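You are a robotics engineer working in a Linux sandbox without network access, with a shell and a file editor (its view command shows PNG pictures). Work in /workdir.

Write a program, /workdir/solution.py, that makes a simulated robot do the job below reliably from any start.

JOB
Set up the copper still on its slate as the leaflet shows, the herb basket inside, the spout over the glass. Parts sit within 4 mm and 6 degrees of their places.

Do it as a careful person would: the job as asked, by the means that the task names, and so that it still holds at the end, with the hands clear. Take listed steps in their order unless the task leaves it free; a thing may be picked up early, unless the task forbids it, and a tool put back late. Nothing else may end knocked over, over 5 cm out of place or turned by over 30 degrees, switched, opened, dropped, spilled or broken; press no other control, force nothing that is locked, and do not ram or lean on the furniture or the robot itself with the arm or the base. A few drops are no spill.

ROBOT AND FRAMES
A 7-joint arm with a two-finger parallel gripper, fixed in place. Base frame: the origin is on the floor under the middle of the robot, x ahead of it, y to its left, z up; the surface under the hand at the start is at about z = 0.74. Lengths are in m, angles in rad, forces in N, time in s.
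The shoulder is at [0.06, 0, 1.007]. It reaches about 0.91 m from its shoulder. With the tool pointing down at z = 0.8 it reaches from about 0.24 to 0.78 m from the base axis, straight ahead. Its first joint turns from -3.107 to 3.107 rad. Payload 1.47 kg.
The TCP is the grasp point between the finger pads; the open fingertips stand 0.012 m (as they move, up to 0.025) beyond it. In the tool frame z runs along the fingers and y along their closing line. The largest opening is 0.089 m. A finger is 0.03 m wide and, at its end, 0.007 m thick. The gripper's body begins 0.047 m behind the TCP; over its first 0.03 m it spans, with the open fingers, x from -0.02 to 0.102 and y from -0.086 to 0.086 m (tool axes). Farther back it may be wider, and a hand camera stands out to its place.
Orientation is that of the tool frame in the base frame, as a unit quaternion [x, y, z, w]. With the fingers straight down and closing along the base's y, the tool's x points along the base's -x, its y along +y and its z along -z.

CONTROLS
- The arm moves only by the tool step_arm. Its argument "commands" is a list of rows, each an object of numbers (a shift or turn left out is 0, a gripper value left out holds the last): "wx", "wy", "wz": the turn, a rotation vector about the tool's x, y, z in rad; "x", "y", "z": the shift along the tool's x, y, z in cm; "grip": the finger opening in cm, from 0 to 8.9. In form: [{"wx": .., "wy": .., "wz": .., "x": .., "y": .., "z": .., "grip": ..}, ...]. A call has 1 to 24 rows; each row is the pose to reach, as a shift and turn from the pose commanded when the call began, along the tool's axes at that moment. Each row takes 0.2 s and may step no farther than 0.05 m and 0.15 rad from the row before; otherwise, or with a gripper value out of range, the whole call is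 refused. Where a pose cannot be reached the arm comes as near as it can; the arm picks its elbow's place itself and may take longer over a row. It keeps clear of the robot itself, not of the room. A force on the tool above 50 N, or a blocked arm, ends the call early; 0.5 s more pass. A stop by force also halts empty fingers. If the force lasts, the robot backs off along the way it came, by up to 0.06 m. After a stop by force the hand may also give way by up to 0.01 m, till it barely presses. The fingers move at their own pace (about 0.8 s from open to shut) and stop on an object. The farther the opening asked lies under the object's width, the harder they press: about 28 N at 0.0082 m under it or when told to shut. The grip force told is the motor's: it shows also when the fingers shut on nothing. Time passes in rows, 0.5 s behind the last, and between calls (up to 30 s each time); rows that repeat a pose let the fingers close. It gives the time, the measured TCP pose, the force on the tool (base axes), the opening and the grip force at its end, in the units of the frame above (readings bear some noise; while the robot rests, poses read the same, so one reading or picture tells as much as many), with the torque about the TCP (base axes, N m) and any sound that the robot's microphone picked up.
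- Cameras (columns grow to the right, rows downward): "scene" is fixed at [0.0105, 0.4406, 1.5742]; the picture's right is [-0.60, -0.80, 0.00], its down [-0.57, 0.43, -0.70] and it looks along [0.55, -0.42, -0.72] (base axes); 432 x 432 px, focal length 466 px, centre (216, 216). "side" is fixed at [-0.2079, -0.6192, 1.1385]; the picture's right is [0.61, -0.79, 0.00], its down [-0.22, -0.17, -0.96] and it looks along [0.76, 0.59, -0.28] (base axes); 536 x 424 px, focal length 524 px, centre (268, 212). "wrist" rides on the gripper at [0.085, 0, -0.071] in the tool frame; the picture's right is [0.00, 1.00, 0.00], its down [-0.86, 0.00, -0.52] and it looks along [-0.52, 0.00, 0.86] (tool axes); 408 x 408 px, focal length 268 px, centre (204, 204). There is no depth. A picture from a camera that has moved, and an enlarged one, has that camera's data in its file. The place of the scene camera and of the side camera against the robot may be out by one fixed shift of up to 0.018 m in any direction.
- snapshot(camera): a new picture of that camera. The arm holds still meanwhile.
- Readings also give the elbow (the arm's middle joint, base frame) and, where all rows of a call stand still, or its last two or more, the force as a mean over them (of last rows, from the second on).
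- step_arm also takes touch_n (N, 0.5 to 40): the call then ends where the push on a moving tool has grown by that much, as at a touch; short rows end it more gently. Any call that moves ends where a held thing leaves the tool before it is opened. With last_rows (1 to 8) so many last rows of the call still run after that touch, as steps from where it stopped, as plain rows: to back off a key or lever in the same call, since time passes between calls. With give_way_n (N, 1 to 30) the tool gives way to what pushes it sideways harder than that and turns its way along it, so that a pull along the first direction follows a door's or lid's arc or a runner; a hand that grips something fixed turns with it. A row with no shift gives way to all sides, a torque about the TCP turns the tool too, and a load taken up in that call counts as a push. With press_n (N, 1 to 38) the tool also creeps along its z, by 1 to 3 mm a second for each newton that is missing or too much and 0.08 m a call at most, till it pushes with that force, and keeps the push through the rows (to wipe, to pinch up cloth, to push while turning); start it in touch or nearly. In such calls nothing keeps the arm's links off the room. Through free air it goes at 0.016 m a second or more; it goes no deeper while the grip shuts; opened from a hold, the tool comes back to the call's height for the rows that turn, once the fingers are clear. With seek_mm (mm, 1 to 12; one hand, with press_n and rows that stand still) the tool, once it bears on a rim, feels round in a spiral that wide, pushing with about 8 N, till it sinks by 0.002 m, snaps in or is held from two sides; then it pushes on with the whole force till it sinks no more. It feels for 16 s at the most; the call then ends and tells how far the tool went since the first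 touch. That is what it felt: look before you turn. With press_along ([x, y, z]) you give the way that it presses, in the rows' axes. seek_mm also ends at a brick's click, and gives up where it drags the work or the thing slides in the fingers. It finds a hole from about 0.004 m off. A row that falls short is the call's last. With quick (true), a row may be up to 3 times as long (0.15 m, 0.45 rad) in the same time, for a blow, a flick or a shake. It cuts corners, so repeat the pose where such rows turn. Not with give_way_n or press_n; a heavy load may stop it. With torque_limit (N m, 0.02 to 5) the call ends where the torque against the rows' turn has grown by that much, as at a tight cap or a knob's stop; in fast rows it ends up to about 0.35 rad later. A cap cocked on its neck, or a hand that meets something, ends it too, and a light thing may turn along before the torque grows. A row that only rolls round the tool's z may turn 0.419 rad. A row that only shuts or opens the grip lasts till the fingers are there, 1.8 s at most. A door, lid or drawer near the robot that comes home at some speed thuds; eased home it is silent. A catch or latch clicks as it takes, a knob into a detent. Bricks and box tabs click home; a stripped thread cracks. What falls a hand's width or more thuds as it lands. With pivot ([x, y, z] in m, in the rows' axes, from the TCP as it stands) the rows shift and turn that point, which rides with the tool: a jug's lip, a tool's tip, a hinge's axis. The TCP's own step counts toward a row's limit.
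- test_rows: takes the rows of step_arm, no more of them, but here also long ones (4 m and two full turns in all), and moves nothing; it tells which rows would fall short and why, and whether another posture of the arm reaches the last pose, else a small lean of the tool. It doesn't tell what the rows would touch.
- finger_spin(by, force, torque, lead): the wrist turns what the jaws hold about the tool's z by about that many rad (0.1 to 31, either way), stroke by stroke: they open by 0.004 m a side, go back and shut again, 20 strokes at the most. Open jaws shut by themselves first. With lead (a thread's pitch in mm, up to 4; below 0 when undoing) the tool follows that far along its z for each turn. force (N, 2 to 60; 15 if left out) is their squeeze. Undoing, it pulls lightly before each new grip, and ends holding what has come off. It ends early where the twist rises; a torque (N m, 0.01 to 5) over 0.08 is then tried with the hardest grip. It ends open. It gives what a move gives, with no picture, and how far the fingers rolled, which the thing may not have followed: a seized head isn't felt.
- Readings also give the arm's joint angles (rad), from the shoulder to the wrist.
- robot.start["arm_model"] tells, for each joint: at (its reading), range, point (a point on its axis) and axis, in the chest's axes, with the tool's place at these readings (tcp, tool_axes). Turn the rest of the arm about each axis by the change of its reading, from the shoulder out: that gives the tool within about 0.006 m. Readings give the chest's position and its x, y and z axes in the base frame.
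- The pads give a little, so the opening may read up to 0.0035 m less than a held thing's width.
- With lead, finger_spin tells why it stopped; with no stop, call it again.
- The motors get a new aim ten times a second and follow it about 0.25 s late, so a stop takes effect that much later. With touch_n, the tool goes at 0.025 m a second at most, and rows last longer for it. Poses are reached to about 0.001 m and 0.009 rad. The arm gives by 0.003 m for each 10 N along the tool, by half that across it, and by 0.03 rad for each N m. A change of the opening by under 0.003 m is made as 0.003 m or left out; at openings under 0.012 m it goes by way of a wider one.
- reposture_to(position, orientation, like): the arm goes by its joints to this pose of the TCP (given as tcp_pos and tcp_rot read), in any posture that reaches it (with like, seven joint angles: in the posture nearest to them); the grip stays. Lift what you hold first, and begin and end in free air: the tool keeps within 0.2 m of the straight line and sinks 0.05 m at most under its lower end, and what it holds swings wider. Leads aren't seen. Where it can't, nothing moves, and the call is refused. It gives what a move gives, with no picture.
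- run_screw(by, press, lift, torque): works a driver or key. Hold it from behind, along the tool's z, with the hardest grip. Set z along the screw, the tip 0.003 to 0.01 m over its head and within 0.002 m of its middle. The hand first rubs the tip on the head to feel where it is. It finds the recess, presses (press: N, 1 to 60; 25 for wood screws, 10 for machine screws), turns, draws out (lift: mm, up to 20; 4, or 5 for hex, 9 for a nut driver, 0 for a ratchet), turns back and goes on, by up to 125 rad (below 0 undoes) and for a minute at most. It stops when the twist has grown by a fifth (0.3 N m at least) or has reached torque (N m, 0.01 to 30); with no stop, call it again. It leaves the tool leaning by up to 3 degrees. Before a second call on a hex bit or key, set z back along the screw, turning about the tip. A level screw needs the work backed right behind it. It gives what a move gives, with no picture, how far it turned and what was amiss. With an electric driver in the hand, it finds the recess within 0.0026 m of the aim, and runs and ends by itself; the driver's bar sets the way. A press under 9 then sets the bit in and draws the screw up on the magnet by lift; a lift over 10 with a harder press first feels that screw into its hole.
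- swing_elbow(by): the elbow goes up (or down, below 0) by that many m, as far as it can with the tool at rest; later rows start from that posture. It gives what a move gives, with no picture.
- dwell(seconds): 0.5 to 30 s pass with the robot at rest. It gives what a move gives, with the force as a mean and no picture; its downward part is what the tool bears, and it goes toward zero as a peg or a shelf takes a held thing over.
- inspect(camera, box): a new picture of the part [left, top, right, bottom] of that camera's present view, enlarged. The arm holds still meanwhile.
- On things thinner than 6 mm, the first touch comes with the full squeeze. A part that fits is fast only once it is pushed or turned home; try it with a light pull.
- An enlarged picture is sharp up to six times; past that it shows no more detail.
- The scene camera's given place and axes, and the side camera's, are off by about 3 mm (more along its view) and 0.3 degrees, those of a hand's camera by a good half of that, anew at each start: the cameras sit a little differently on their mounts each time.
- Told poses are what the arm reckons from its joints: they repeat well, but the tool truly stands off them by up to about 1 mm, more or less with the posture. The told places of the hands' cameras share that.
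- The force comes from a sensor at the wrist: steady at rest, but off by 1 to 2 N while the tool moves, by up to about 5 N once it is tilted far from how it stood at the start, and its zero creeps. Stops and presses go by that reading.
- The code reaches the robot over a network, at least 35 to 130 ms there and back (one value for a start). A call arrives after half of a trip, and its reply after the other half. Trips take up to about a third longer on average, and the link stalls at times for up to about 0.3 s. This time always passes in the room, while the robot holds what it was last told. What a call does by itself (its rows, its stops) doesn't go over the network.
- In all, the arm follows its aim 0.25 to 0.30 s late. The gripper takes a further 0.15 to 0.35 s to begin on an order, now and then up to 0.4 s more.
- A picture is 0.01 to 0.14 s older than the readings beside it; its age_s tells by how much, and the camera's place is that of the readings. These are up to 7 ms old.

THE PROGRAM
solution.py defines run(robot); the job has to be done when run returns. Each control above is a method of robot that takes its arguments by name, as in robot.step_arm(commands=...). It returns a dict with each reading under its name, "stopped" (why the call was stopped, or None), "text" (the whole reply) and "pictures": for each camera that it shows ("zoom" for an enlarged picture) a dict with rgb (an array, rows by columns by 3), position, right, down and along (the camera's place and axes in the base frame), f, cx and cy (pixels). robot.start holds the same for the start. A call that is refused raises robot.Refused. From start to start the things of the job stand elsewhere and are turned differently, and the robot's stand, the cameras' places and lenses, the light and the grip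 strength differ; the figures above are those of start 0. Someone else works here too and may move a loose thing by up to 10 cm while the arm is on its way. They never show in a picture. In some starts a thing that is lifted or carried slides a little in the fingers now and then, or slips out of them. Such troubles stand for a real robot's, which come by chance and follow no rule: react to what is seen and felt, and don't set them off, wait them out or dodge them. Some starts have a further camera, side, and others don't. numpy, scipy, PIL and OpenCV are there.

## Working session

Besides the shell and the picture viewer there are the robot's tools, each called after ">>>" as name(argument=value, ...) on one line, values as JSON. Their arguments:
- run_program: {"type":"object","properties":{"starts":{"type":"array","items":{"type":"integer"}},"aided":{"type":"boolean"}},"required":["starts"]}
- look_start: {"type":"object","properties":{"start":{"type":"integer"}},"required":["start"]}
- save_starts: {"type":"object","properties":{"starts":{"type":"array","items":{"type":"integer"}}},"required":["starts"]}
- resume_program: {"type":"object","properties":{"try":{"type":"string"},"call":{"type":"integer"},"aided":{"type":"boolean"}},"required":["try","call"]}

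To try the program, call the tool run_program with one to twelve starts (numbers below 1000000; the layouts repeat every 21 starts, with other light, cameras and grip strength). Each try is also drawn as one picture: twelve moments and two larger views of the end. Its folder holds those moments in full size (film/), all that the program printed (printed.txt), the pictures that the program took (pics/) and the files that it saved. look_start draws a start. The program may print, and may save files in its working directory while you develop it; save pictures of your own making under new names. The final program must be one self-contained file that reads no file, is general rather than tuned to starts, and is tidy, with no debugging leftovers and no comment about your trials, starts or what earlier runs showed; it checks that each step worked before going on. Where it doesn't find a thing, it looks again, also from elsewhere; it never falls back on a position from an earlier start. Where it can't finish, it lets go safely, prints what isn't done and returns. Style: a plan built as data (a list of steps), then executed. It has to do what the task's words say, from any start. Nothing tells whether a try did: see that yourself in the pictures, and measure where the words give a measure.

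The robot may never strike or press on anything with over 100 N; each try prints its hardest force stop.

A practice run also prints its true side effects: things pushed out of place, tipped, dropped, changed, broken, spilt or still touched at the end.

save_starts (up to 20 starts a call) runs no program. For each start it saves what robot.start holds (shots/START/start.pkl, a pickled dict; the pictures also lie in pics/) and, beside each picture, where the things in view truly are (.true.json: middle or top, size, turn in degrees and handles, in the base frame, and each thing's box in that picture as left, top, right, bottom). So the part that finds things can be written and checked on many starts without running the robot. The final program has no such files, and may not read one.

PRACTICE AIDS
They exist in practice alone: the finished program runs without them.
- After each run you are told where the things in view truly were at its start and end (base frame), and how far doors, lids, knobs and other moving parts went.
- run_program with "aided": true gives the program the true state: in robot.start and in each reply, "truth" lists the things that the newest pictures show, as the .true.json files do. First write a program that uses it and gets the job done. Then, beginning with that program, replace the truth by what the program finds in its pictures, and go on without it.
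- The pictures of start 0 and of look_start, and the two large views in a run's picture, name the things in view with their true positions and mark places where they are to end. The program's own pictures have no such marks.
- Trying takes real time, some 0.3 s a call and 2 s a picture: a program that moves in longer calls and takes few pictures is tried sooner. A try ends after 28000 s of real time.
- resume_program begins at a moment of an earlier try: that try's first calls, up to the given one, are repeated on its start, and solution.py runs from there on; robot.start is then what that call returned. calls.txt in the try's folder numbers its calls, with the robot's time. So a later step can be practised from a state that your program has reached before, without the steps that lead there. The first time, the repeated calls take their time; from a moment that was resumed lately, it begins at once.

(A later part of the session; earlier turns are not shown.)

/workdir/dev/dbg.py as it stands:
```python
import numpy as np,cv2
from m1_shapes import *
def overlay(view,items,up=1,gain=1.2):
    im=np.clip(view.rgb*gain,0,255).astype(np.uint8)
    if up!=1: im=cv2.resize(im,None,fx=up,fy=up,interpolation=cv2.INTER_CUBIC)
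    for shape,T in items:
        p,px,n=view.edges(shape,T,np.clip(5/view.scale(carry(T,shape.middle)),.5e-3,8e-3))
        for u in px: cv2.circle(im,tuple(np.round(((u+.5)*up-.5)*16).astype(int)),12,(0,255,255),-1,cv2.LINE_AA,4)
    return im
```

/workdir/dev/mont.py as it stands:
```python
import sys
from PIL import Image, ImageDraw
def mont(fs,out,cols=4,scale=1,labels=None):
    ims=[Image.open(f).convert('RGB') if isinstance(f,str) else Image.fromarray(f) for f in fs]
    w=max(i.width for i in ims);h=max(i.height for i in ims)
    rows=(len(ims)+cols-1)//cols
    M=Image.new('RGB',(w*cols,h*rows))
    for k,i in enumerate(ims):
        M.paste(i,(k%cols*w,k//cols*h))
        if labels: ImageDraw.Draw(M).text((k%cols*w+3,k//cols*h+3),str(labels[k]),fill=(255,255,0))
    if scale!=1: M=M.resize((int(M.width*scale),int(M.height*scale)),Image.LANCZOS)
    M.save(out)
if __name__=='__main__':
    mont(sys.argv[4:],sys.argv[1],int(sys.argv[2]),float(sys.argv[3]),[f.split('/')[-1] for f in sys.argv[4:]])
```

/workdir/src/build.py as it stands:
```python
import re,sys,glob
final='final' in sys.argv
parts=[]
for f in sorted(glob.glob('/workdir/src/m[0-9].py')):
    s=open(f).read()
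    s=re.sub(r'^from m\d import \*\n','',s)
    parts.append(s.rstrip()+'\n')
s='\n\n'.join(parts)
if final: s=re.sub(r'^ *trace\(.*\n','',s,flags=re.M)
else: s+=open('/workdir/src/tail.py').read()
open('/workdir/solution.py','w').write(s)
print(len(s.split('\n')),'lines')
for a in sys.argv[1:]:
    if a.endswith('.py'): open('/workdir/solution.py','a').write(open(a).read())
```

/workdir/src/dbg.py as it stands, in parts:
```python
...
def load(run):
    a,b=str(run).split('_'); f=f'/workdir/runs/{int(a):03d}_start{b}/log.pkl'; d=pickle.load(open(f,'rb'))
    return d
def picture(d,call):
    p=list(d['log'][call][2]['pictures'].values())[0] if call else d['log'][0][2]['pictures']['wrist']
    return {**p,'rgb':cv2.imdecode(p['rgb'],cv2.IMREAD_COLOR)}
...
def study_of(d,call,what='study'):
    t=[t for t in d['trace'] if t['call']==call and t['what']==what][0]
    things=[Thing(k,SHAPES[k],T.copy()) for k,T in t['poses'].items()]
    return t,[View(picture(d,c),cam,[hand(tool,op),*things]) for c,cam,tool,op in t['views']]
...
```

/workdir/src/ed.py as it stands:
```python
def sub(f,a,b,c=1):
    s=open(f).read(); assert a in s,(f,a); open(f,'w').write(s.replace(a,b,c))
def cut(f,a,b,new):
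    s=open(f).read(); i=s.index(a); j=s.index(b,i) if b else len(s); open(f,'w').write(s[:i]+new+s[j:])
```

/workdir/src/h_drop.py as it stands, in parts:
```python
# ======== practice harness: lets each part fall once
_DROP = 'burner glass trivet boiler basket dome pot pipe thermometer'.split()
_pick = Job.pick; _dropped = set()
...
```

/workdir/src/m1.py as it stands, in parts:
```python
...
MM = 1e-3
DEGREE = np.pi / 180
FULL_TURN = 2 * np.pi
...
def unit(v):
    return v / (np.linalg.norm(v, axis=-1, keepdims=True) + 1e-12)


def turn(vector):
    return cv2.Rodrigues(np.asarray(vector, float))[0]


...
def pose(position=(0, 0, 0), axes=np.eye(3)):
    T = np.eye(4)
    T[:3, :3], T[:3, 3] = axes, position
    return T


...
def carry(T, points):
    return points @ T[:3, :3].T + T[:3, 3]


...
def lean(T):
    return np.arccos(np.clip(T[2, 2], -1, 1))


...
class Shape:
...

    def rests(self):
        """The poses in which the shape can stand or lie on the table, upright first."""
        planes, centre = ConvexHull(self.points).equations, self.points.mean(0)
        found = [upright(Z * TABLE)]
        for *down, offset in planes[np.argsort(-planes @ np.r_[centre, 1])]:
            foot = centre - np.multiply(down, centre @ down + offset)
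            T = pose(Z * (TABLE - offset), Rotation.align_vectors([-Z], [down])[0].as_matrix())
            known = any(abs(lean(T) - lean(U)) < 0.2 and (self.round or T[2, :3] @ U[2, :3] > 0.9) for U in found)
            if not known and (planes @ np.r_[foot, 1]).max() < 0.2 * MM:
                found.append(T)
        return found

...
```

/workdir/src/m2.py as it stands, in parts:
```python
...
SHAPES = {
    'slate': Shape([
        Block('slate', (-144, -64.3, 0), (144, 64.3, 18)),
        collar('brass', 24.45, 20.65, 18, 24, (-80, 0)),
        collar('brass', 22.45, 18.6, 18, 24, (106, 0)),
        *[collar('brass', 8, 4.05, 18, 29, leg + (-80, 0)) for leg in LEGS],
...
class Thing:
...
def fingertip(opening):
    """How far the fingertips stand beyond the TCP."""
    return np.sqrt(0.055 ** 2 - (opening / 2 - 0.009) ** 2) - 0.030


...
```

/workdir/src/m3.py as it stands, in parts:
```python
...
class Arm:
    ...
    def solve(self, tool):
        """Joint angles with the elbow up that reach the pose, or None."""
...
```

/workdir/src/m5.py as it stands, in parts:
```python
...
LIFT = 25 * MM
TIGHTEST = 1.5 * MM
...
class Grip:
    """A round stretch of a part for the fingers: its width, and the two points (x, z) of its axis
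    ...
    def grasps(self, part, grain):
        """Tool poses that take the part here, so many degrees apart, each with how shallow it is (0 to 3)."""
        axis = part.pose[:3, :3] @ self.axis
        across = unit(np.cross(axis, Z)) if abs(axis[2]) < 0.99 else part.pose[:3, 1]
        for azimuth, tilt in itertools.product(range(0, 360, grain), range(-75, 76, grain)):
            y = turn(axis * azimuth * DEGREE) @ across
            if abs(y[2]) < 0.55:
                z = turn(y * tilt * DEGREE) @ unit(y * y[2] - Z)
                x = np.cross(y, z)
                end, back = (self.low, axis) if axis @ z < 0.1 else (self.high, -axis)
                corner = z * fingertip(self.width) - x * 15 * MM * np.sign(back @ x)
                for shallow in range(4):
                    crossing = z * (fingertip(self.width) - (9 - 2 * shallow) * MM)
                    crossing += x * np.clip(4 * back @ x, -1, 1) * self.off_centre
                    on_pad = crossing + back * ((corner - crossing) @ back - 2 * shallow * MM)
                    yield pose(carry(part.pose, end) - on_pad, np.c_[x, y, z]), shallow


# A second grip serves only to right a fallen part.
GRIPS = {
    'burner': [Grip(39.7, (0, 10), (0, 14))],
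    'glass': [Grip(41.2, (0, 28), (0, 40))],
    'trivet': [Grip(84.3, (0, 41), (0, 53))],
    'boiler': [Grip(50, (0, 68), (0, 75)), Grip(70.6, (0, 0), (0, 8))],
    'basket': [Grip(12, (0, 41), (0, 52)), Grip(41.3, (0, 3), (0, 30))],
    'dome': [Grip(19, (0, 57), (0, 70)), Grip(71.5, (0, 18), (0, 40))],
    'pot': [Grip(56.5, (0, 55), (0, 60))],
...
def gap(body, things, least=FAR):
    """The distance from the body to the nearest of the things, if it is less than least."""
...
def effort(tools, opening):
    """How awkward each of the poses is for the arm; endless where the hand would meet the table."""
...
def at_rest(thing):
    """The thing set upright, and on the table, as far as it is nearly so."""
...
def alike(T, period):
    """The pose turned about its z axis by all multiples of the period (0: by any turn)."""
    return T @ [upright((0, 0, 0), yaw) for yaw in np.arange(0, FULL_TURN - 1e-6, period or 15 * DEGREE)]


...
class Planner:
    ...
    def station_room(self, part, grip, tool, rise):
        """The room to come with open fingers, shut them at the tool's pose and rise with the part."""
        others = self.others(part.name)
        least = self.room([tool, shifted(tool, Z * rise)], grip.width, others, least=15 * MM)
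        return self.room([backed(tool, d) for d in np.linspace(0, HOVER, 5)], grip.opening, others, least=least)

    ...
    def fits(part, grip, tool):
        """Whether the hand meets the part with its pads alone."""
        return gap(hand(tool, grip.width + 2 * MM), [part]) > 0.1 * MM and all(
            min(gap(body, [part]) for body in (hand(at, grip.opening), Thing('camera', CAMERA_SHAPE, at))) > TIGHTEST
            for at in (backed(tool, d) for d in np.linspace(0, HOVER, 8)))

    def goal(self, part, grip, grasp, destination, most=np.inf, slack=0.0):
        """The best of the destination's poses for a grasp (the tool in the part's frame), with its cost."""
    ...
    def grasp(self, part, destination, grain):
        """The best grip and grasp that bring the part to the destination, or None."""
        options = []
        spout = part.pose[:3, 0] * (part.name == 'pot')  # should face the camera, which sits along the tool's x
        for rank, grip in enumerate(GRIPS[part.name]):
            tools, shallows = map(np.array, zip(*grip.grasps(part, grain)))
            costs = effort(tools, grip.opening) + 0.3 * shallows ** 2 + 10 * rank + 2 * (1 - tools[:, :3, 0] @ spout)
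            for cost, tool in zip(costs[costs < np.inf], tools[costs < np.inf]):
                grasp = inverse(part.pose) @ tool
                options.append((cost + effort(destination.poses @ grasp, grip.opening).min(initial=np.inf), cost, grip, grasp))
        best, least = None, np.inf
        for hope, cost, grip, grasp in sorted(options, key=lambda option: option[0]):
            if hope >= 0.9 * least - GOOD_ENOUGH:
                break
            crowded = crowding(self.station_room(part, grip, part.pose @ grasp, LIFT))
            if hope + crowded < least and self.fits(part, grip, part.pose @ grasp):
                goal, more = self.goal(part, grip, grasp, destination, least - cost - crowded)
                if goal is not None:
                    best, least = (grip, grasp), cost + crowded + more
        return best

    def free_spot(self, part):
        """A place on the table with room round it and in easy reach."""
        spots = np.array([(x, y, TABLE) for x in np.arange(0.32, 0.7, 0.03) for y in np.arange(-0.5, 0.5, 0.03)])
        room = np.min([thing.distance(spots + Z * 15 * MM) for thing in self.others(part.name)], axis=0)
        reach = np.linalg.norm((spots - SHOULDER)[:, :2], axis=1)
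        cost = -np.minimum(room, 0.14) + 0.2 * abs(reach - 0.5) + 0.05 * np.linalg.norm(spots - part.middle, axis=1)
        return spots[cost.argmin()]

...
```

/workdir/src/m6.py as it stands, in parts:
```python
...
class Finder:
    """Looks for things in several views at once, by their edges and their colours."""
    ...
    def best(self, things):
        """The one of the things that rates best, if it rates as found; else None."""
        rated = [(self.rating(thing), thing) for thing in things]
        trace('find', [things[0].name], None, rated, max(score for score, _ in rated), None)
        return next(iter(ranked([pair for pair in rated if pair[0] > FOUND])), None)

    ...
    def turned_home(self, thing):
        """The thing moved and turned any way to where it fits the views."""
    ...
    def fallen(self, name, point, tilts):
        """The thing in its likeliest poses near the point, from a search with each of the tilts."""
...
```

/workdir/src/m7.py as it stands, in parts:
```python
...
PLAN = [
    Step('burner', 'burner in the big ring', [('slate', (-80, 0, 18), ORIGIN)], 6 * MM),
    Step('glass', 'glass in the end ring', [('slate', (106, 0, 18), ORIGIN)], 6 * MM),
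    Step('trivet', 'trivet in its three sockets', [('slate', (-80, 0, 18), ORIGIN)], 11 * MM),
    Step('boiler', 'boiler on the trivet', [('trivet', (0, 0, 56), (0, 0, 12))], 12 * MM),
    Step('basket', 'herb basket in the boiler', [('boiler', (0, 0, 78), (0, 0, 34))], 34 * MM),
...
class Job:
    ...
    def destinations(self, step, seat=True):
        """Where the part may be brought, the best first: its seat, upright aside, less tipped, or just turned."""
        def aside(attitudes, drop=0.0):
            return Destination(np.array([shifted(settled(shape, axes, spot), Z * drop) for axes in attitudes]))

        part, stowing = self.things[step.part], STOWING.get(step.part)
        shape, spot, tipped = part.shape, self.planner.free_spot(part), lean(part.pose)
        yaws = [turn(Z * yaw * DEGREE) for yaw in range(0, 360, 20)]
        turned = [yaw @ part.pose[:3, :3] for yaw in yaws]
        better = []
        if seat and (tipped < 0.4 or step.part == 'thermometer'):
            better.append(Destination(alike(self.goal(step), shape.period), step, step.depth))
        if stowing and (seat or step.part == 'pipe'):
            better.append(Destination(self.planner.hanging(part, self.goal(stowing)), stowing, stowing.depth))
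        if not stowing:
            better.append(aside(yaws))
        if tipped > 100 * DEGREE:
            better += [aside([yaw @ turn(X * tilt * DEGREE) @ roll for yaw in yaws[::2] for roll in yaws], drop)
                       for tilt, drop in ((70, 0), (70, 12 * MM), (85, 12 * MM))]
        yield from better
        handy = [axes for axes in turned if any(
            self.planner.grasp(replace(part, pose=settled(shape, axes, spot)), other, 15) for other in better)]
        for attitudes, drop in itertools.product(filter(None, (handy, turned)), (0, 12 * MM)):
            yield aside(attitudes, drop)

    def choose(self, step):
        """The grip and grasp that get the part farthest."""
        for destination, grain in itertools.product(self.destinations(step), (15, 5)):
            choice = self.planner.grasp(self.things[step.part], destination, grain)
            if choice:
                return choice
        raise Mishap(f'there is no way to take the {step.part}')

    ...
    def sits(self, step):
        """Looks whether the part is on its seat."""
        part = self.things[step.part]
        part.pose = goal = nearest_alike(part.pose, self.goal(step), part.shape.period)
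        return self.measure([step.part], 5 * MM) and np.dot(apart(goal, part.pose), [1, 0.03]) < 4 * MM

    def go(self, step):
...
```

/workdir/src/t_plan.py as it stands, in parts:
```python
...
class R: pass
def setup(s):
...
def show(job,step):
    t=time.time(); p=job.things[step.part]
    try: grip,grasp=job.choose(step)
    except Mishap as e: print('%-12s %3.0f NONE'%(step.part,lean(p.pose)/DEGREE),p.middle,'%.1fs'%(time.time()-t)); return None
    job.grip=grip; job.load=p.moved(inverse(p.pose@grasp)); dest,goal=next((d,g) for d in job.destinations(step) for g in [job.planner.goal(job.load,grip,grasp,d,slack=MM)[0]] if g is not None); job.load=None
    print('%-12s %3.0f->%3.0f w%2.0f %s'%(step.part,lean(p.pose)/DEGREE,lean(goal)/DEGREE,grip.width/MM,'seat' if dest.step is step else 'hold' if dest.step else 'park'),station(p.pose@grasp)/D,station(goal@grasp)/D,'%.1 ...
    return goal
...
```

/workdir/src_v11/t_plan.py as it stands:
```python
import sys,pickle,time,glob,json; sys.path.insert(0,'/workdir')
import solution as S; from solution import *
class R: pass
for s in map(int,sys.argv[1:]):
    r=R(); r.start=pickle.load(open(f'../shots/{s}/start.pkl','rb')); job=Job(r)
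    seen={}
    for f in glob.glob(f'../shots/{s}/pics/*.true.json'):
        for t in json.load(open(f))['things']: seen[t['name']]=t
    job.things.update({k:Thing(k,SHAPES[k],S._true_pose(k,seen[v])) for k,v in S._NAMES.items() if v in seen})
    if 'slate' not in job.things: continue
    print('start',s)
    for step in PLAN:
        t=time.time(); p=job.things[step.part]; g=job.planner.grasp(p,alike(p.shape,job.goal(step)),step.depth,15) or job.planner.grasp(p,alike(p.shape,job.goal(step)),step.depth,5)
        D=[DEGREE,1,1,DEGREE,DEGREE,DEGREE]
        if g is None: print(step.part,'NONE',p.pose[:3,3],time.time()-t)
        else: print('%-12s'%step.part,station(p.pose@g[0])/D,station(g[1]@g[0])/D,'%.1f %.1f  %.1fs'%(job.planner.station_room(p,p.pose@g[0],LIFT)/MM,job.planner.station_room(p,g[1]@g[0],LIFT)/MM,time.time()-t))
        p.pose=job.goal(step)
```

```bash
cd /workdir/src; cat > /tmp/e1.py <<'E'
import sys; sys.path.insert(0,'/workdir/src')
from ed import *
f='m7.py'
cut(f,"        if tipped > 100 * DEGREE:","        yield from better",'''        for rest, drop in itertools.product(sorted(shape.rests()[1:], key=lean), (0, 10 * MM)):
            if lean(rest) < tipped - 0.4 and step.part != 'pipe':
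                rolls = alike(rest, shape.period % FULL_TURN)[:, :3, :3]
                better.append(aside([yaw @ roll for yaw in yaws[::2] for roll in rolls], drop))
''')
sub('m5.py',"Grip(71.5, (0, 18), (0, 40))]","Grip(57.8, (0, 0), (0, 13)), Grip(71.5, (0, 18), (0, 40))]")
sub('m5.py',"10 * rank +","10 * bool(rank) +")
sub('m5.py',"# A second grip serves only to right a fallen part.","# All but the first grip of a part serve only when it has fallen.")
sub('m1.py',"    def rests(self):","    @functools.cache\n    def rests(self):")
E
python /tmp/e1.py && python build.py; cat > t_case.py <<'E'
from t_plan import *
import dbg
def case(r,call):
    d=dbg.load(r); t,views=dbg.study_of(d,call); n=t['names'][0]
    R_=R(); R_.start=dict(d['log'][0][2]); R_.start['pictures']={'wrist':dbg.picture(d,0)}; job=Job(R_)
    job.things.update({k:Thing(k,SHAPES[k],T) for k,T in t['poses'].items()})
    f=Finder(views,t['tone']); job.things[n]=at_rest(f.best([f.turned_home(g) for g in f.fallen(n,t['point'],SHAPES[n].rests())]))
    return job,next(s for s in PLAN if s.part==n)
S.trace=lambda *a:None
if __name__=='__main__':
    job,step=case(sys.argv[1],int(sys.argv[2])); p=job.things[step.part]
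    print(p.middle,p.pose[:3,2],{k:round(gap(p,[v])*1000) for k,v in job.things.items() if v is not p and gap(p,[v])<.05})
    show(job,step)
    for grip in GRIPS[p.name]:
        c=dict(all=0,table=0,fits=0,ik=0,room=0)
        for tool,sh in grip.grasps(p,15):
            c['all']+=1
            if effort(tool[None],grip.opening)[0]<np.inf:
                c['table']+=1
                if job.arm.solve(tool) is not None:
                    c['ik']+=1
                    if job.planner.fits(p,grip,tool):
                        c['fits']+=1; c['room']+=job.planner.station_room(p,grip,tool,LIFT)>TIGHTEST
        print(grip.width,c)
E
python t_case.py 14_12 497; python t_case.py 13_10 838; python t_case.py 14_13 258
```

```text
1753 lines
[ 0.81 -0.24  0.77] [-0.81  0.29 -0.51] {'leaflet': 1, 'holder': 37}
dome         120 NONE [ 0.81 -0.24  0.77] 53.7s
0.019 {'all': 440, 'table': 41, 'fits': 0, 'ik': 6, 'room': 0}
0.0578 {'all': 440, 'table': 197, 'fits': 0, 'ik': 55, 'room': 0}
0.07150000000000001 {'all': 440, 'table': 111, 'fits': 28, 'ik': 28, 'room': 0}
[ 0.72 -0.58  0.77] [-0.73 -0.43 -0.53] {'holder': 4, 'pipe': 44}
dome         122 NONE [ 0.72 -0.58  0.77] 103.3s
0.019 {'all': 440, 'table': 72, 'fits': 0, 'ik': 0, 'room': 0}
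0.0578 {'all': 440, 'table': 342, 'fits': 0, 'ik': 0, 'room': 0}
0.07150000000000001 {'all': 440, 'table': 246, 'fits': 0, 'ik': 0, 'room': 0}
[0.33 0.35 0.77] [ 0.  0. -1.] {}
trivet       180-> 84 w84 park [ 51.6    0.45   0.77 141.53  -0.03  25.  ] [ 54.21   0.49   0.78  22.83  26.44 -67.58] 8.5 1.6  96.7s
0.0843 {'all': 1056, 'table': 616, 'fits': 128, 'ik': 608, 'room': np.int64(124)}
```

```bash
cd /workdir/src; cat > /tmp/e1.py <<'E'
import sys; sys.path.insert(0,'/workdir/src')
from ed import *
f='m5.py'
cut(f,"        for azimuth, tilt in itertools.product(range(0, 360, grain)","\n\n# All but the first grip",'''        ends = (self.low, axis), (self.high, -axis)
        for azimuth, tilt, (end, back) in itertools.product(range(0, 360, grain), range(-75, 76, grain), ends):
            y = turn(axis * azimuth * DEGREE) @ across
            z = turn(y * tilt * DEGREE) @ unit(y * y[2] - Z)
            x = np.cross(y, z)
            if abs(y[2]) < 0.55 and back @ z < 0.6:
                corner = z * fingertip(self.width) - x * 15 * MM * np.sign(back @ x)
                for shallow in range(4):
                    crossing = z * (fingertip(self.width) - (9 - 2 * shallow) * MM)
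                    crossing += x * np.clip(4 * back @ x, -1, 1) * self.off_centre
                    on_pad = crossing + back * ((corner - crossing) @ back - 2 * shallow * MM)
                    yield pose(carry(part.pose, end) - on_pad, np.c_[x, y, z]), shallow
''')
sub(f,"cost = -np.minimum(room, 0.14) + 0.2 * abs(reach - 0.5)","cost = -np.minimum(room, 0.14) + 0.2 * abs(reach - 0.5)")
sub(f,"np.arange(0.32, 0.7, 0.03) for y in np.arange(-0.5, 0.5, 0.03)","np.arange(0.36, 0.7, 0.03) for y in np.arange(-0.42, 0.43, 0.03)")
sub('h_drop.py',"'burner glass trivet boiler basket dome pot pipe thermometer'","'pot pipe thermometer'")
E
python /tmp/e1.py && python build.py h_drop.py; python t_case.py 14_12 497; python t_plan.py 4 | cut -c1-130
```

```text
1753 lines
[ 0.81 -0.24  0.77] [-0.81  0.29 -0.51] {'leaflet': 1, 'holder': 37}
dome         120 NONE [ 0.81 -0.24  0.77] 87.1s
0.019 {'all': 640, 'table': 89, 'fits': 3, 'ik': 40, 'room': 0}
0.0578 {'all': 640, 'table': 297, 'fits': 33, 'ik': 107, 'room': 0}
0.07150000000000001 {'all': 640, 'table': 205, 'fits': 78, 'ik': 78, 'room': 0}
start 4
burner         0->  0 w40 seat [43.92  0.41  0.78  7.08  0.    0.  ] [14.86  0.51  0.79  0.14  0.    0.  ] 12.0 5.1  55.0s
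glass          0->  0 w41 seat [-18.03   0.77   0.79   0.03  -0.   -15.  ] [ -6.97   0.5    0.81 -53.03   0.   -15.  ] 15.0 10.6  
trivet         0->  0 w84 seat [46.3   0.67  0.79 13.7   0.    0.  ] [ 14.86   0.51   0.81 -14.86   0.     0.  ] 15.0 15.0  3.0s
boiler         0->  0 w50 seat [29.57  0.68  0.83 -4.57  0.    0.  ] [14.86  0.51  0.89  0.14  0.    0.  ] 15.0 15.0  4.2s
basket         0->  0 w12 seat [36.17  0.47  0.81 -5.17  0.    0.  ] [14.86  0.51  0.91  0.14  0.    0.  ] 15.0 7.0  3.9s
dome           0->  0 w19 seat [-26.4    0.46   0.82  -3.6    0.     0.  ] [14.86  0.51  0.95  0.14  0.    0.  ] 15.0 15.0  5.4s
pot            0->  0 w56 seat [  20.58    0.33    0.82 -131.58    0.      0.  ] [  1.17   0.49   0.88 -31.17   0.     0.  ] 15.0 
pipe           0->  0 w10 seat [-20.6    0.55   0.85 -62.4    0.     0.  ] [  8.3    0.5    0.98 -98.3    0.     0.  ] 15.0 15.0  
thermometer    0->  0 w30 seat [-35.79   0.64   0.79 -54.21   0.     0.  ] [14.86  0.51  1.01 45.14  0.    0.  ] 15.0 9.2  3.5s
```

```bash
cd /workdir/src; cat > /tmp/p1.py <<'E'
import sys; sys.path.insert(0,'/workdir/src')
from t_plan import *
import cProfile, pstats
job=setup(4)
pr=cProfile.Profile(); pr.enable()
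show(job,PLAN[0]); job.things['burner'].pose=job.goal(PLAN[0])
show(job,PLAN[2])
pr.disable(); pstats.Stats(pr).sort_stats('cumtime').print_stats(14)
E
python /tmp/p1.py 2>&1 | cut -c1-130 | grep -v '^$'; uptime
```

```text
burner         0->  0 w40 seat [43.92  0.41  0.78  7.08  0.    0.  ] [14.86  0.51  0.79  0.14  0.    0.  ] 12.0 5.1  72.3s
trivet         0->  0 w84 seat [46.3   0.67  0.79 13.7   0.    0.  ] [ 14.86   0.51   0.81 -14.86   0.     0.  ] 15.0 15.0  4.3s
         59695745 function calls (59694317 primitive calls) in 76.570 seconds
   Ordered by: cumulative time
   List reduced from 257 to 14 due to restriction <14>
   ncalls  tottime  percall  cumtime  percall filename:lineno(function)
        2    0.000    0.000   76.570   38.285 /workdir/src/t_plan.py:15(show)
        2    0.000    0.000   76.399   38.199 /workdir/solution.py:1493(choose)
       38    0.150    0.004   76.270    2.007 /workdir/solution.py:966(grasp)
       18    0.001    0.000   72.505    4.028 /workdir/solution.py:1467(destinations)
 2288/884    0.001    0.000   72.405    0.082 {built-in method builtins.any}
       72    0.007    0.000   72.380    1.005 /workdir/solution.py:1488(<genexpr>)
     2530    0.045    0.000   70.620    0.028 /workdir/solution.py:941(station_room)
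     5060    0.390    0.000   70.416    0.014 /workdir/solution.py:925(room)
      192    0.021    0.000   66.176    0.345 /workdir/solution.py:954(goal)
   265680    0.929    0.000   29.626    0.000 /workdir/solution.py:238(distance)
    38680    3.895    0.000   24.648    0.001 /workdir/solution.py:866(gap)
    17710    1.548    0.000   22.156    0.001 /workdir/solution.py:505(solve)
   194854    0.174    0.000   20.681    0.000 /workdir/solution.py:379(distance)
   765553    5.402    0.000   12.414    0.000 /workdir/solution.py:197(distance)
 23:49:09 up  3:13,  0 users,  load average: 0.78, 0.72, 0.80
```

```bash
cd /workdir/src; cat > /tmp/e1.py <<'E'
import sys; sys.path.insert(0,'/workdir/src')
from ed import *
f='m7.py'
sub(f,'''        for destination, grain in itertools.product(self.destinations(step), (15, 5)):
            choice = self.planner.grasp(self.things[step.part], destination, grain)
''','''        part = self.things[step.part]
        for destination in self.destinations(step):
            choice = self.planner.grasp(part, destination, 15) or self.planner.grasp(part, destination, 5)
''')
cut(f,"        for rest, drop in itertools.product(sorted","        yield from better",'''        if tipped > 100 * DEGREE and step.part != 'pipe':
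            for rest, drop in itertools.product(sorted(shape.rests()[1:], key=lean), (0, 10 * MM)):
                rolls = alike(rest, shape.period % FULL_TURN)[:, :3, :3]
                if lean(rest) < tipped - 0.4:
                    better.append(aside([yaw @ roll for yaw in yaws[::2] for roll in rolls], drop))
''')
E
python /tmp/e1.py && python build.py h_drop.py; python t_plan.py 4 | cut -c1-14,120-
```

```text
1755 lines
start 4
burner        9s
glass         15.0 10.6  0.3s
trivet        5.0  0.2s
boiler        .3s
basket        3s
dome          5.0  0.3s
pot           0.  ] 15.0 15.0  0.2s
pipe          15.0 15.0  0.3s
thermometer   .2  0.3s
```

>>> run_program(starts=[14,15,16], aided=true)

```text
start 14: the program ran to its end; ended at 1511 s after 634 calls; force stops 0; side effects: none; picture: runs/015_start14/film.png
truly, at the start (base frame, m): spirit burner middle [0.466, 0.25, 0.759], turned 39.0 degrees; collecting glass middle [0.778, -0.464, 0.762], turned 6.0 degrees; iron trivet middle [0.58, 0.347, 0.768], turned -95.0 degrees; copper boiler middle [0.612, 0.185, 0.779], turned -87.0 degrees; herb basket middle [0.781, 0.228, 0.767], turned -44.0 degrees; onion dome middle [0.462, -0.437, 0.776], turned -168.0 degrees; cooling pot middle [0.4, -0.24, 0.787], turned -61.0 degrees; swan neck pipe middle [0.657, -0.345, 0.803], turned -89.0 degrees; thermometer middle [0.583, -0.473, 0.756], turned 15.0 degrees; slate still base middle [0.55, -0.05, 0.778], turned -90.0 degrees
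truly, at the end (base frame, m): spirit burner middle [0.55, 0.03, 0.777], turned 9.0 degrees; collecting glass middle [0.55, -0.156, 0.78], turned -54.0 degrees; iron trivet middle [0.553, 0.03, 0.786], turned -90.0 degrees; copper boiler middle [0.551, 0.03, 0.841], turned -102.0 degrees; herb basket middle [0.551, 0.03, 0.873], turned -59.0 degrees; onion dome middle [0.552, 0.029, 0.904], turned -123.0 degrees; cooling pot middle [0.551, -0.108, 0.855], turned -89.0 degrees; swan neck pipe middle [0.685, -0.275, 0.756], turned -71.0 degrees; thermometer middle [0.583, -0.473, 0.756], turned 15.0 degrees; slate still base middle [0.55, -0.05, 0.778], turned -90.0 degrees
pot DROPPED at 52 deg, 24 mm
pot the pot is not between the fingers
pipe DROPPED at 35 deg, 2 mm
pipe there is no free way
pipe there is no free way
pipe there is no free way
pipe there is no free way
pipe the pipe is nowhere to be seen
Stopped: the pipe would not go to its seat.
Not done: pipe in dome and pot.
Not done: thermometer in the pipe.
calls 635 cpu 1259 sim 1510

start 15: the program ran to its end; ended at 997 s after 489 calls; force stops 0; side effects: none; picture: runs/015_start15/film.png
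truly, at the start (base frame, m): spirit burner middle [0.74, 0.201, 0.759], turned 41.0 degrees; collecting glass middle [0.578, -0.24, 0.762], turned 111.0 degrees; iron trivet middle [0.505, 0.357, 0.768], turned -163.0 degrees; copper boiler middle [0.766, 0.335, 0.779], turned -32.0 degrees; herb basket middle [0.623, 0.42, 0.767], turned 142.0 degrees; onion dome middle [0.538, -0.359, 0.776], turned 25.0 degrees; cooling pot middle [0.732, 0.032, 0.787], turned 172.0 degrees; swan neck pipe middle [0.739, -0.22, 0.803], turned -96.0 degrees; thermometer middle [0.714, -0.093, 0.756], turned 8.0 degrees; slate still base middle [0.6, 0.05, 0.778], turned -90.0 degrees
truly, at the end (base frame, m): spirit burner middle [0.6, 0.13, 0.777], turned 42.0 degrees; collecting glass middle [0.6, -0.055, 0.78], turned 79.0 degrees; iron trivet middle [0.598, 0.128, 0.786], turned 150.0 degrees; copper boiler middle [0.599, 0.131, 0.841], turned -47.0 degrees; herb basket middle [0.599, 0.131, 0.873], turned 127.0 degrees; onion dome middle [0.599, 0.131, 0.904], turned 70.0 degrees; cooling pot middle [0.599, -0.008, 0.855], turned -91.0 degrees; swan neck pipe middle [0.764, -0.243, 0.757], turned -82.0 degrees; thermometer middle [0.714, -0.093, 0.756], turned 8.0 degrees; slate still base middle [0.6, 0.05, 0.778], turned -90.0 degrees
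glass the glass is not between the fingers
pot DROPPED at 47 deg, 6 mm
pipe DROPPED at 39 deg, 7 mm
pipe there is no free way
pipe there is no free way
pipe there is no free way
pipe there is no free way
pipe there is no free way
Stopped: the pipe would not go to its seat.
Not done: pipe in dome and pot.
Not done: thermometer in the pipe.
calls 490 cpu 654 sim 997

start 16: the program ran to its end; ended at 979 s after 532 calls; force stops 0; side effects: none; picture: runs/015_start16/film.png
truly, at the start (base frame, m): spirit burner middle [0.671, 0.227, 0.759], turned -165.0 degrees; collecting glass middle [0.688, 0.125, 0.762], turned -100.0 degrees; iron trivet middle [0.356, 0.447, 0.768], turned -137.0 degrees; copper boiler middle [0.637, 0.374, 0.779], turned 62.0 degrees; herb basket middle [0.51, 0.494, 0.767], turned -107.0 degrees; onion dome middle [0.389, -0.122, 0.776], turned 43.0 degrees; cooling pot middle [0.555, -0.36, 0.787], turned -78.0 degrees; swan neck pipe middle [0.658, -0.153, 0.803], turned -109.0 degrees; thermometer middle [0.71, -0.356, 0.756], turned 154.0 degrees; pipe holder middle [0.65, -0.176, 0.774], turned -109.0 degrees; slate still base middle [0.55, 0.1, 0.778], turned -90.0 degrees
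truly, at the end (base frame, m): spirit burner middle [0.549, 0.179, 0.777], turned -164.0 degrees; collecting glass middle [0.55, -0.005, 0.78], turned -174.0 degrees; iron trivet middle [0.548, 0.177, 0.786], turned 150.0 degrees; copper boiler middle [0.55, 0.18, 0.841], turned 47.0 degrees; herb basket middle [0.55, 0.179, 0.873], turned -137.0 degrees; onion dome middle [0.549, 0.179, 0.904], turned 92.0 degrees; cooling pot middle [0.55, 0.042, 0.855], turned -90.0 degrees; swan neck pipe middle [0.648, -0.076, 0.753], turned -133.0 degrees; thermometer middle [0.71, -0.356, 0.756], turned 154.0 degrees; slate still base middle [0.55, 0.1, 0.778], turned -90.0 degrees
dome stopped in row 4: the held thing left the tool; the commande
dome the dome is not between the fingers
pot DROPPED at 44 deg, 3 mm
pot stopped in row 10: the held thing left the tool; the command
pipe DROPPED at 37 deg, 19 mm
pipe there is no way to take the pipe
pipe there is no way to take the pipe
pipe there is no way to take the pipe
pipe there is no way to take the pipe
pipe there is no way to take the pipe
Stopped: the pipe would not go to its seat.
Not done: pipe in dome and pot.
Not done: thermometer in the pipe.
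calls 533 cpu 373 sim 979
```

```bash
cd /workdir/src; python brief.py 15 | grep -v "measure trivet" | cut -c1-150; cat > /tmp/p9.py <<'E'
import sys; sys.path.insert(0,'/workdir/src')
from dbg import *
ims=[];lab=[]
for r in sys.argv[1:]:
    r,_,c=r.partition(':'); d=load(r); c=int(c) if c else [t['call'] for t in d['trace'] if t['what']=='study' and t['names']==['pipe']][0]
    t,views=study_of(d,c); ims+=[np.clip(v.rgb*1.15,0,255).astype(np.uint8) for v in views[:3]]+[np.zeros((408,408,3),np.uint8)]*(3-len(views)); lab+=['%s %d'%(r,c)]*3
mont(ims,'/workdir/pics/m.png',3,.8,lab)
E
python /tmp/p9.py 15_14 15_15 15_16
```

```text
== 015_start14
87 gripped glass 39.60 station [-32.86 0.85 0.8 2.9 -0.46 -44.68]
122 load trivet 0.68 d [-0.1 0.25 0.22] r [0.06 0.07 0.01] err [-5.09 -2.62 0.18] yaw -0.0 tilt 0.1/0
127 load trivet 0.62 d [ 0.12 -0. -0.04] r [0.03 0.04 0.01] err [-4.01 -3.48 0.2 ] yaw -0.0 tilt 0.3/0
130 load trivet 0.60 d [ 0.15 -0.04 -0.05] r [ 0.04 0.08 -0.02] err [-3.62 -2.93 -0.42] yaw 0.0 tilt 0.2/0
252 MISHAP pot 0.00 DROPPED at 52 deg, 24 mm tcp [ 389.8 -224.9 905.2] w 0.0 true [0.331, -0.102, 0.761] 90
275 find pot 0.24 err [213.48 -4.46 28.63] yaw 131.1 tilt 3/90
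275 find pot 0.25 err [215.94 -2.45 24.46] yaw 140.5 tilt 4/90
285 find pot 0.44 err [ 0.02 -0.26 -0.3 ] yaw 22.4 tilt 90/90
296 measure pot 0.45 d [0.82 0.25 0. ] r [ 0. 0. -0.03] err [ 0.42 -0.29 0.76] yaw 22.7 tilt 90.1/90
298 MISHAP pot 0.00 the pot is not between the fingers tcp [ 265. -156. 820.5] w 68.9 true [0.331, -0.102, 0.761] 90
324 find pot 0.43 err [ 0.06 -0.05 -0.45] yaw 23.1 tilt 90/90
335 measure pot 0.49 d [-0.34 -0.43 0. ] r [ 0. 0. -0.16] err [-0.33 -0.82 0.59] yaw 23.1 tilt 90.2/90
336 gripped pot 55.70 station [-28.12 0.28 0.77 55.53 -0.17 -44.86]
395 MISHAP pipe 0.00 DROPPED at 35 deg, 2 mm tcp [ 657.1 -343.3 913.8] w 0.0 true [0.685, -0.275, 0.756] 110
419 find pipe 0.03 err [34.36 13.29 8.9 ] yaw 74.9 tilt 167/110
419 find pipe 0.03 err [ 15.38 -3.27 -16.61] yaw -20.4 tilt 49/110
426 MISHAP pipe 0.00 there is no free way tcp [ 711.2 -311.3 901.3] w 88.9 true [0.685, -0.275, 0.756] 110
449 find pipe 0.02 err [36.03 21.66 15.35] yaw 77.6 tilt 153/110
449 find pipe 0.02 err [20.34 2.72 -6.61] yaw -25.6 tilt 58/110
498 MISHAP pipe 0.00 there is no free way tcp [ 706.9 -318.7 900.4] w 88.9 true [0.685, -0.275, 0.756] 110
528 MISHAP pipe 0.00 there is no free way tcp [ 707.8 -319.5 900.7] w 88.9 true [0.685, -0.275, 0.756] 110
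558 MISHAP pipe 0.00 there is no free way tcp [ 707.1 -319.6 901.2] w 88.9 true [0.685, -0.275, 0.756] 110
632 MISHAP pipe 0.00 the pipe is nowhere to be seen tcp [ 703.1 -276.9 895.3] w 88.9 true [0.685, -0.275, 0.756] 110
== 015_start15
86 measure glass 0.10 d [-3.26 -2.53 0. ] r [ 0. 0. -0.] err [-67.72 18.67 -0.13] yaw 0.0 tilt 0.0/0
88 MISHAP glass 0.00 the glass is not between the fingers tcp [ 578.7 -240.1 862. ] w 51.6 true [0.643, -0.261, 0.762] 0
111 find glass 0.51 err [0.52 0.6 0.56] yaw 0.0 tilt 0/0
123 gripped glass 40.40 station [-24.02 0.64 0.79 -3.75 -0.36 0.03]
157 load trivet 0.70 d [-0.19 0.21 0.42] r [ 0.06 -0.03 0.05] err [ 1.1 6.1 -0.53] yaw -0.1 tilt 0.1/0
162 load trivet 0.65 d [ 0.04 -0.01 -0.06] r [ 0.03 0. -0.01] err [ 5.01 3.08 -0.17] yaw -0.2 tilt 0.2/0
165 load trivet 0.62 d [-0.01 -0.01 0.03] r [ 0.01 -0.03 -0.05] err [ 5.45 2.86 -0.02] yaw -0.3 tilt 0.4/0
185 gripped boiler 49.60 station [ 25.41 0.78 0.83 4.25 0.11 -30.37]
288 MISHAP pot 0.00 DROPPED at 47 deg, 6 mm tcp [749.8 29.9 886.7] w 0.0 true [0.731, 0.063, 0.787] 0
313 find pot 0.32 err [0.8 0.52 0.5 ] yaw -0.6 tilt 0/0
329 gripped pot 55.60 station [ 5.11 0.69 0.82 -129.83 0.05 0.1 ]
366 MISHAP pipe 0.00 DROPPED at 39 deg, 7 mm tcp [ 734.9 -215.8 922.1] w 0.0 true [0.764, -0.243, 0.757] 112
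390 find pipe 0.06 err [36.42 9.99 2.83] yaw -90.2 tilt 169/112
390 find pipe 0.07 err [-13.07 -6.24 -2.03] yaw 27.9 tilt 75/112
390 MISHAP pipe 0.00 there is no free way tcp [ 735.6 -143.9 885.8] w 88.8 true [0.764, -0.243, 0.757] 112
414 find pipe 0.05 err [35.1 54.98 15.16] yaw 16.1 tilt 170/112
414 find pipe 0.06 err [-5.63 15.08 17.1 ] yaw -33.3 tilt 124/112
414 MISHAP pipe 0.00 there is no free way tcp [ 735.5 -143.1 885.4] w 88.8 true [0.764, -0.243, 0.757] 112
438 MISHAP pipe 0.00 there is no free way tcp [ 731.5 -144. 885.4] w 88.8 true [0.764, -0.243, 0.757] 112
462 MISHAP pipe 0.00 there is no free way tcp [ 735.3 -144.6 885.9] w 88.8 true [0.764, -0.243, 0.757] 112
== 015_start16
121 load trivet 0.73 d [-0.36 -0.23 0.47] r [-0.06 -0.1 0.07] err [-5.81 1.58 -0.07] yaw 0.6 tilt 0.2/0
126 load trivet 0.67 d [ 0.11 -0.01 -0.06] r [0.03 0.05 0.01] err [ 0.18 5.89 -0.7 ] yaw 0.7 tilt 0.3/0
129 load trivet 0.66 d [-0.06 0.02 0.01] r [-0.03 -0.05 -0.03] err [-0.32 5.49 -0.31] yaw 0.2 tilt 0.2/0
STOP 213 step_arm stopped in row 4: the held thing left the tool
213 MISHAP dome 0.00 stopped in row 4: the held thing left the tool tcp [ 389.6 -121.5 846.9] w 7.6 true [0.385, -0.109, 0.776] 0
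237 find dome 0.49 err [-0.45 -0.1 0.15] yaw 0.0 tilt 0/0
248 measure dome 0.06 d [-3.26 -3.02 0. ] r [ 0. 0. -0.] err [-23.29 86.33 0. ] yaw 0.0 tilt 0.0/0
250 MISHAP dome 0.00 the dome is not between the fingers tcp [ 384.3 -109.3 892.1] w 31.3 true [0.405, -0.198, 0.776] 0
274 find dome 0.48 err [-0.45 0.05 -0.05] yaw -0.0 tilt 0/0
286 gripped dome 18.90 station [-29.84 0.4 0.82 -0.07 0.2 -0.3 ]
325 MISHAP pot 0.00 DROPPED at 44 deg, 3 mm tcp [ 552.4 -341.6 885.1] w 0.0 true [0.488, -0.424, 0.761] 90
349 find pot 0.44 err [-0.4 0.08 0.09] yaw -20.9 tilt 90/90
360 measure pot 0.48 d [0.43 0.3 0. ] r [-2.88 -2.77 -0.04] err [-0.41 0.79 1.09] yaw -21.1 tilt 90.0/90
361 gripped pot 56.10 station [-47.94 0.59 0.77 89.95 4.58 -44.85]
STOP 387 step_arm stopped in row 10: the held thing left the tool
SOUND 387 thud
387 MISHAP pot 0.00 stopped in row 10: the held thing left the tool tcp [ 488.9 -265.6 918.7] w 44.3 true [0.46, -0.412, 0.767] 90
411 find pot 0.45 err [ 0.09 0.31 -0.62] yaw 24.8 tilt 90/90
423 measure pot 0.47 d [0.56 0.01 0. ] r [-11.37 38.35 -0.3 ] err [ 0.21 -0.87 12.5 ] yaw -15.6 tilt 90.1/90
424 gripped pot 55.60 station [-46.09 0.59 0.78 -23.08 15.98 29.22]
427 load pot 0.77 d [-0.57 -0.13 1.16] r [ 0.61 -0.15 -0.55] err [-0.23 -0.19 11.47] yaw -14.5 tilt 90.2/90
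430 load pot 0.71 d [0.08 0.01 0.23] r [ 0.17 0.08 -0.17] err [-7.12 9.24 -1.09] yaw -38.0 tilt 0.1/0
488 MISHAP pipe 0.00 DROPPED at 37 deg, 19 mm tcp [ 658. -149.5 934.5] w 0.0 true [0.648, -0.076, 0.753] 104
512 find pipe 0.07 err [-18.09 8.44 11.68] yaw -130.7 tilt 165/104
512 find pipe 0.09 err [-17.1 4.87 7.01] yaw -80.7 tilt 147/104
525 find pipe 0.20 err [-1.43 0.06 -4.81] yaw 3.5 tilt 99/104
525 find pipe 0.21 err [ 1.28 -0.97 -5.62] yaw 0.5 tilt 103/104
525 MISHAP pipe 0.00 there is no way to take the pipe tcp [594.8 -79.1 891.5] w 88.4 true [0.648, -0.076, 0.753] 104
526 MISHAP pipe 0.00 there is no way to take the pipe tcp [594.8 -79.1 891.5] w 88.4 true [0.648, -0.076, 0.753] 104
527 MISHAP pipe 0.00 there is no way to take the pipe tcp [594.7 -79. 891.5] w 88.4 true [0.648, -0.076, 0.753] 104
528 MISHAP pipe 0.00 there is no way to take the pipe tcp [594.8 -79.1 891.5] w 88.4 true [0.648, -0.076, 0.753] 104
```

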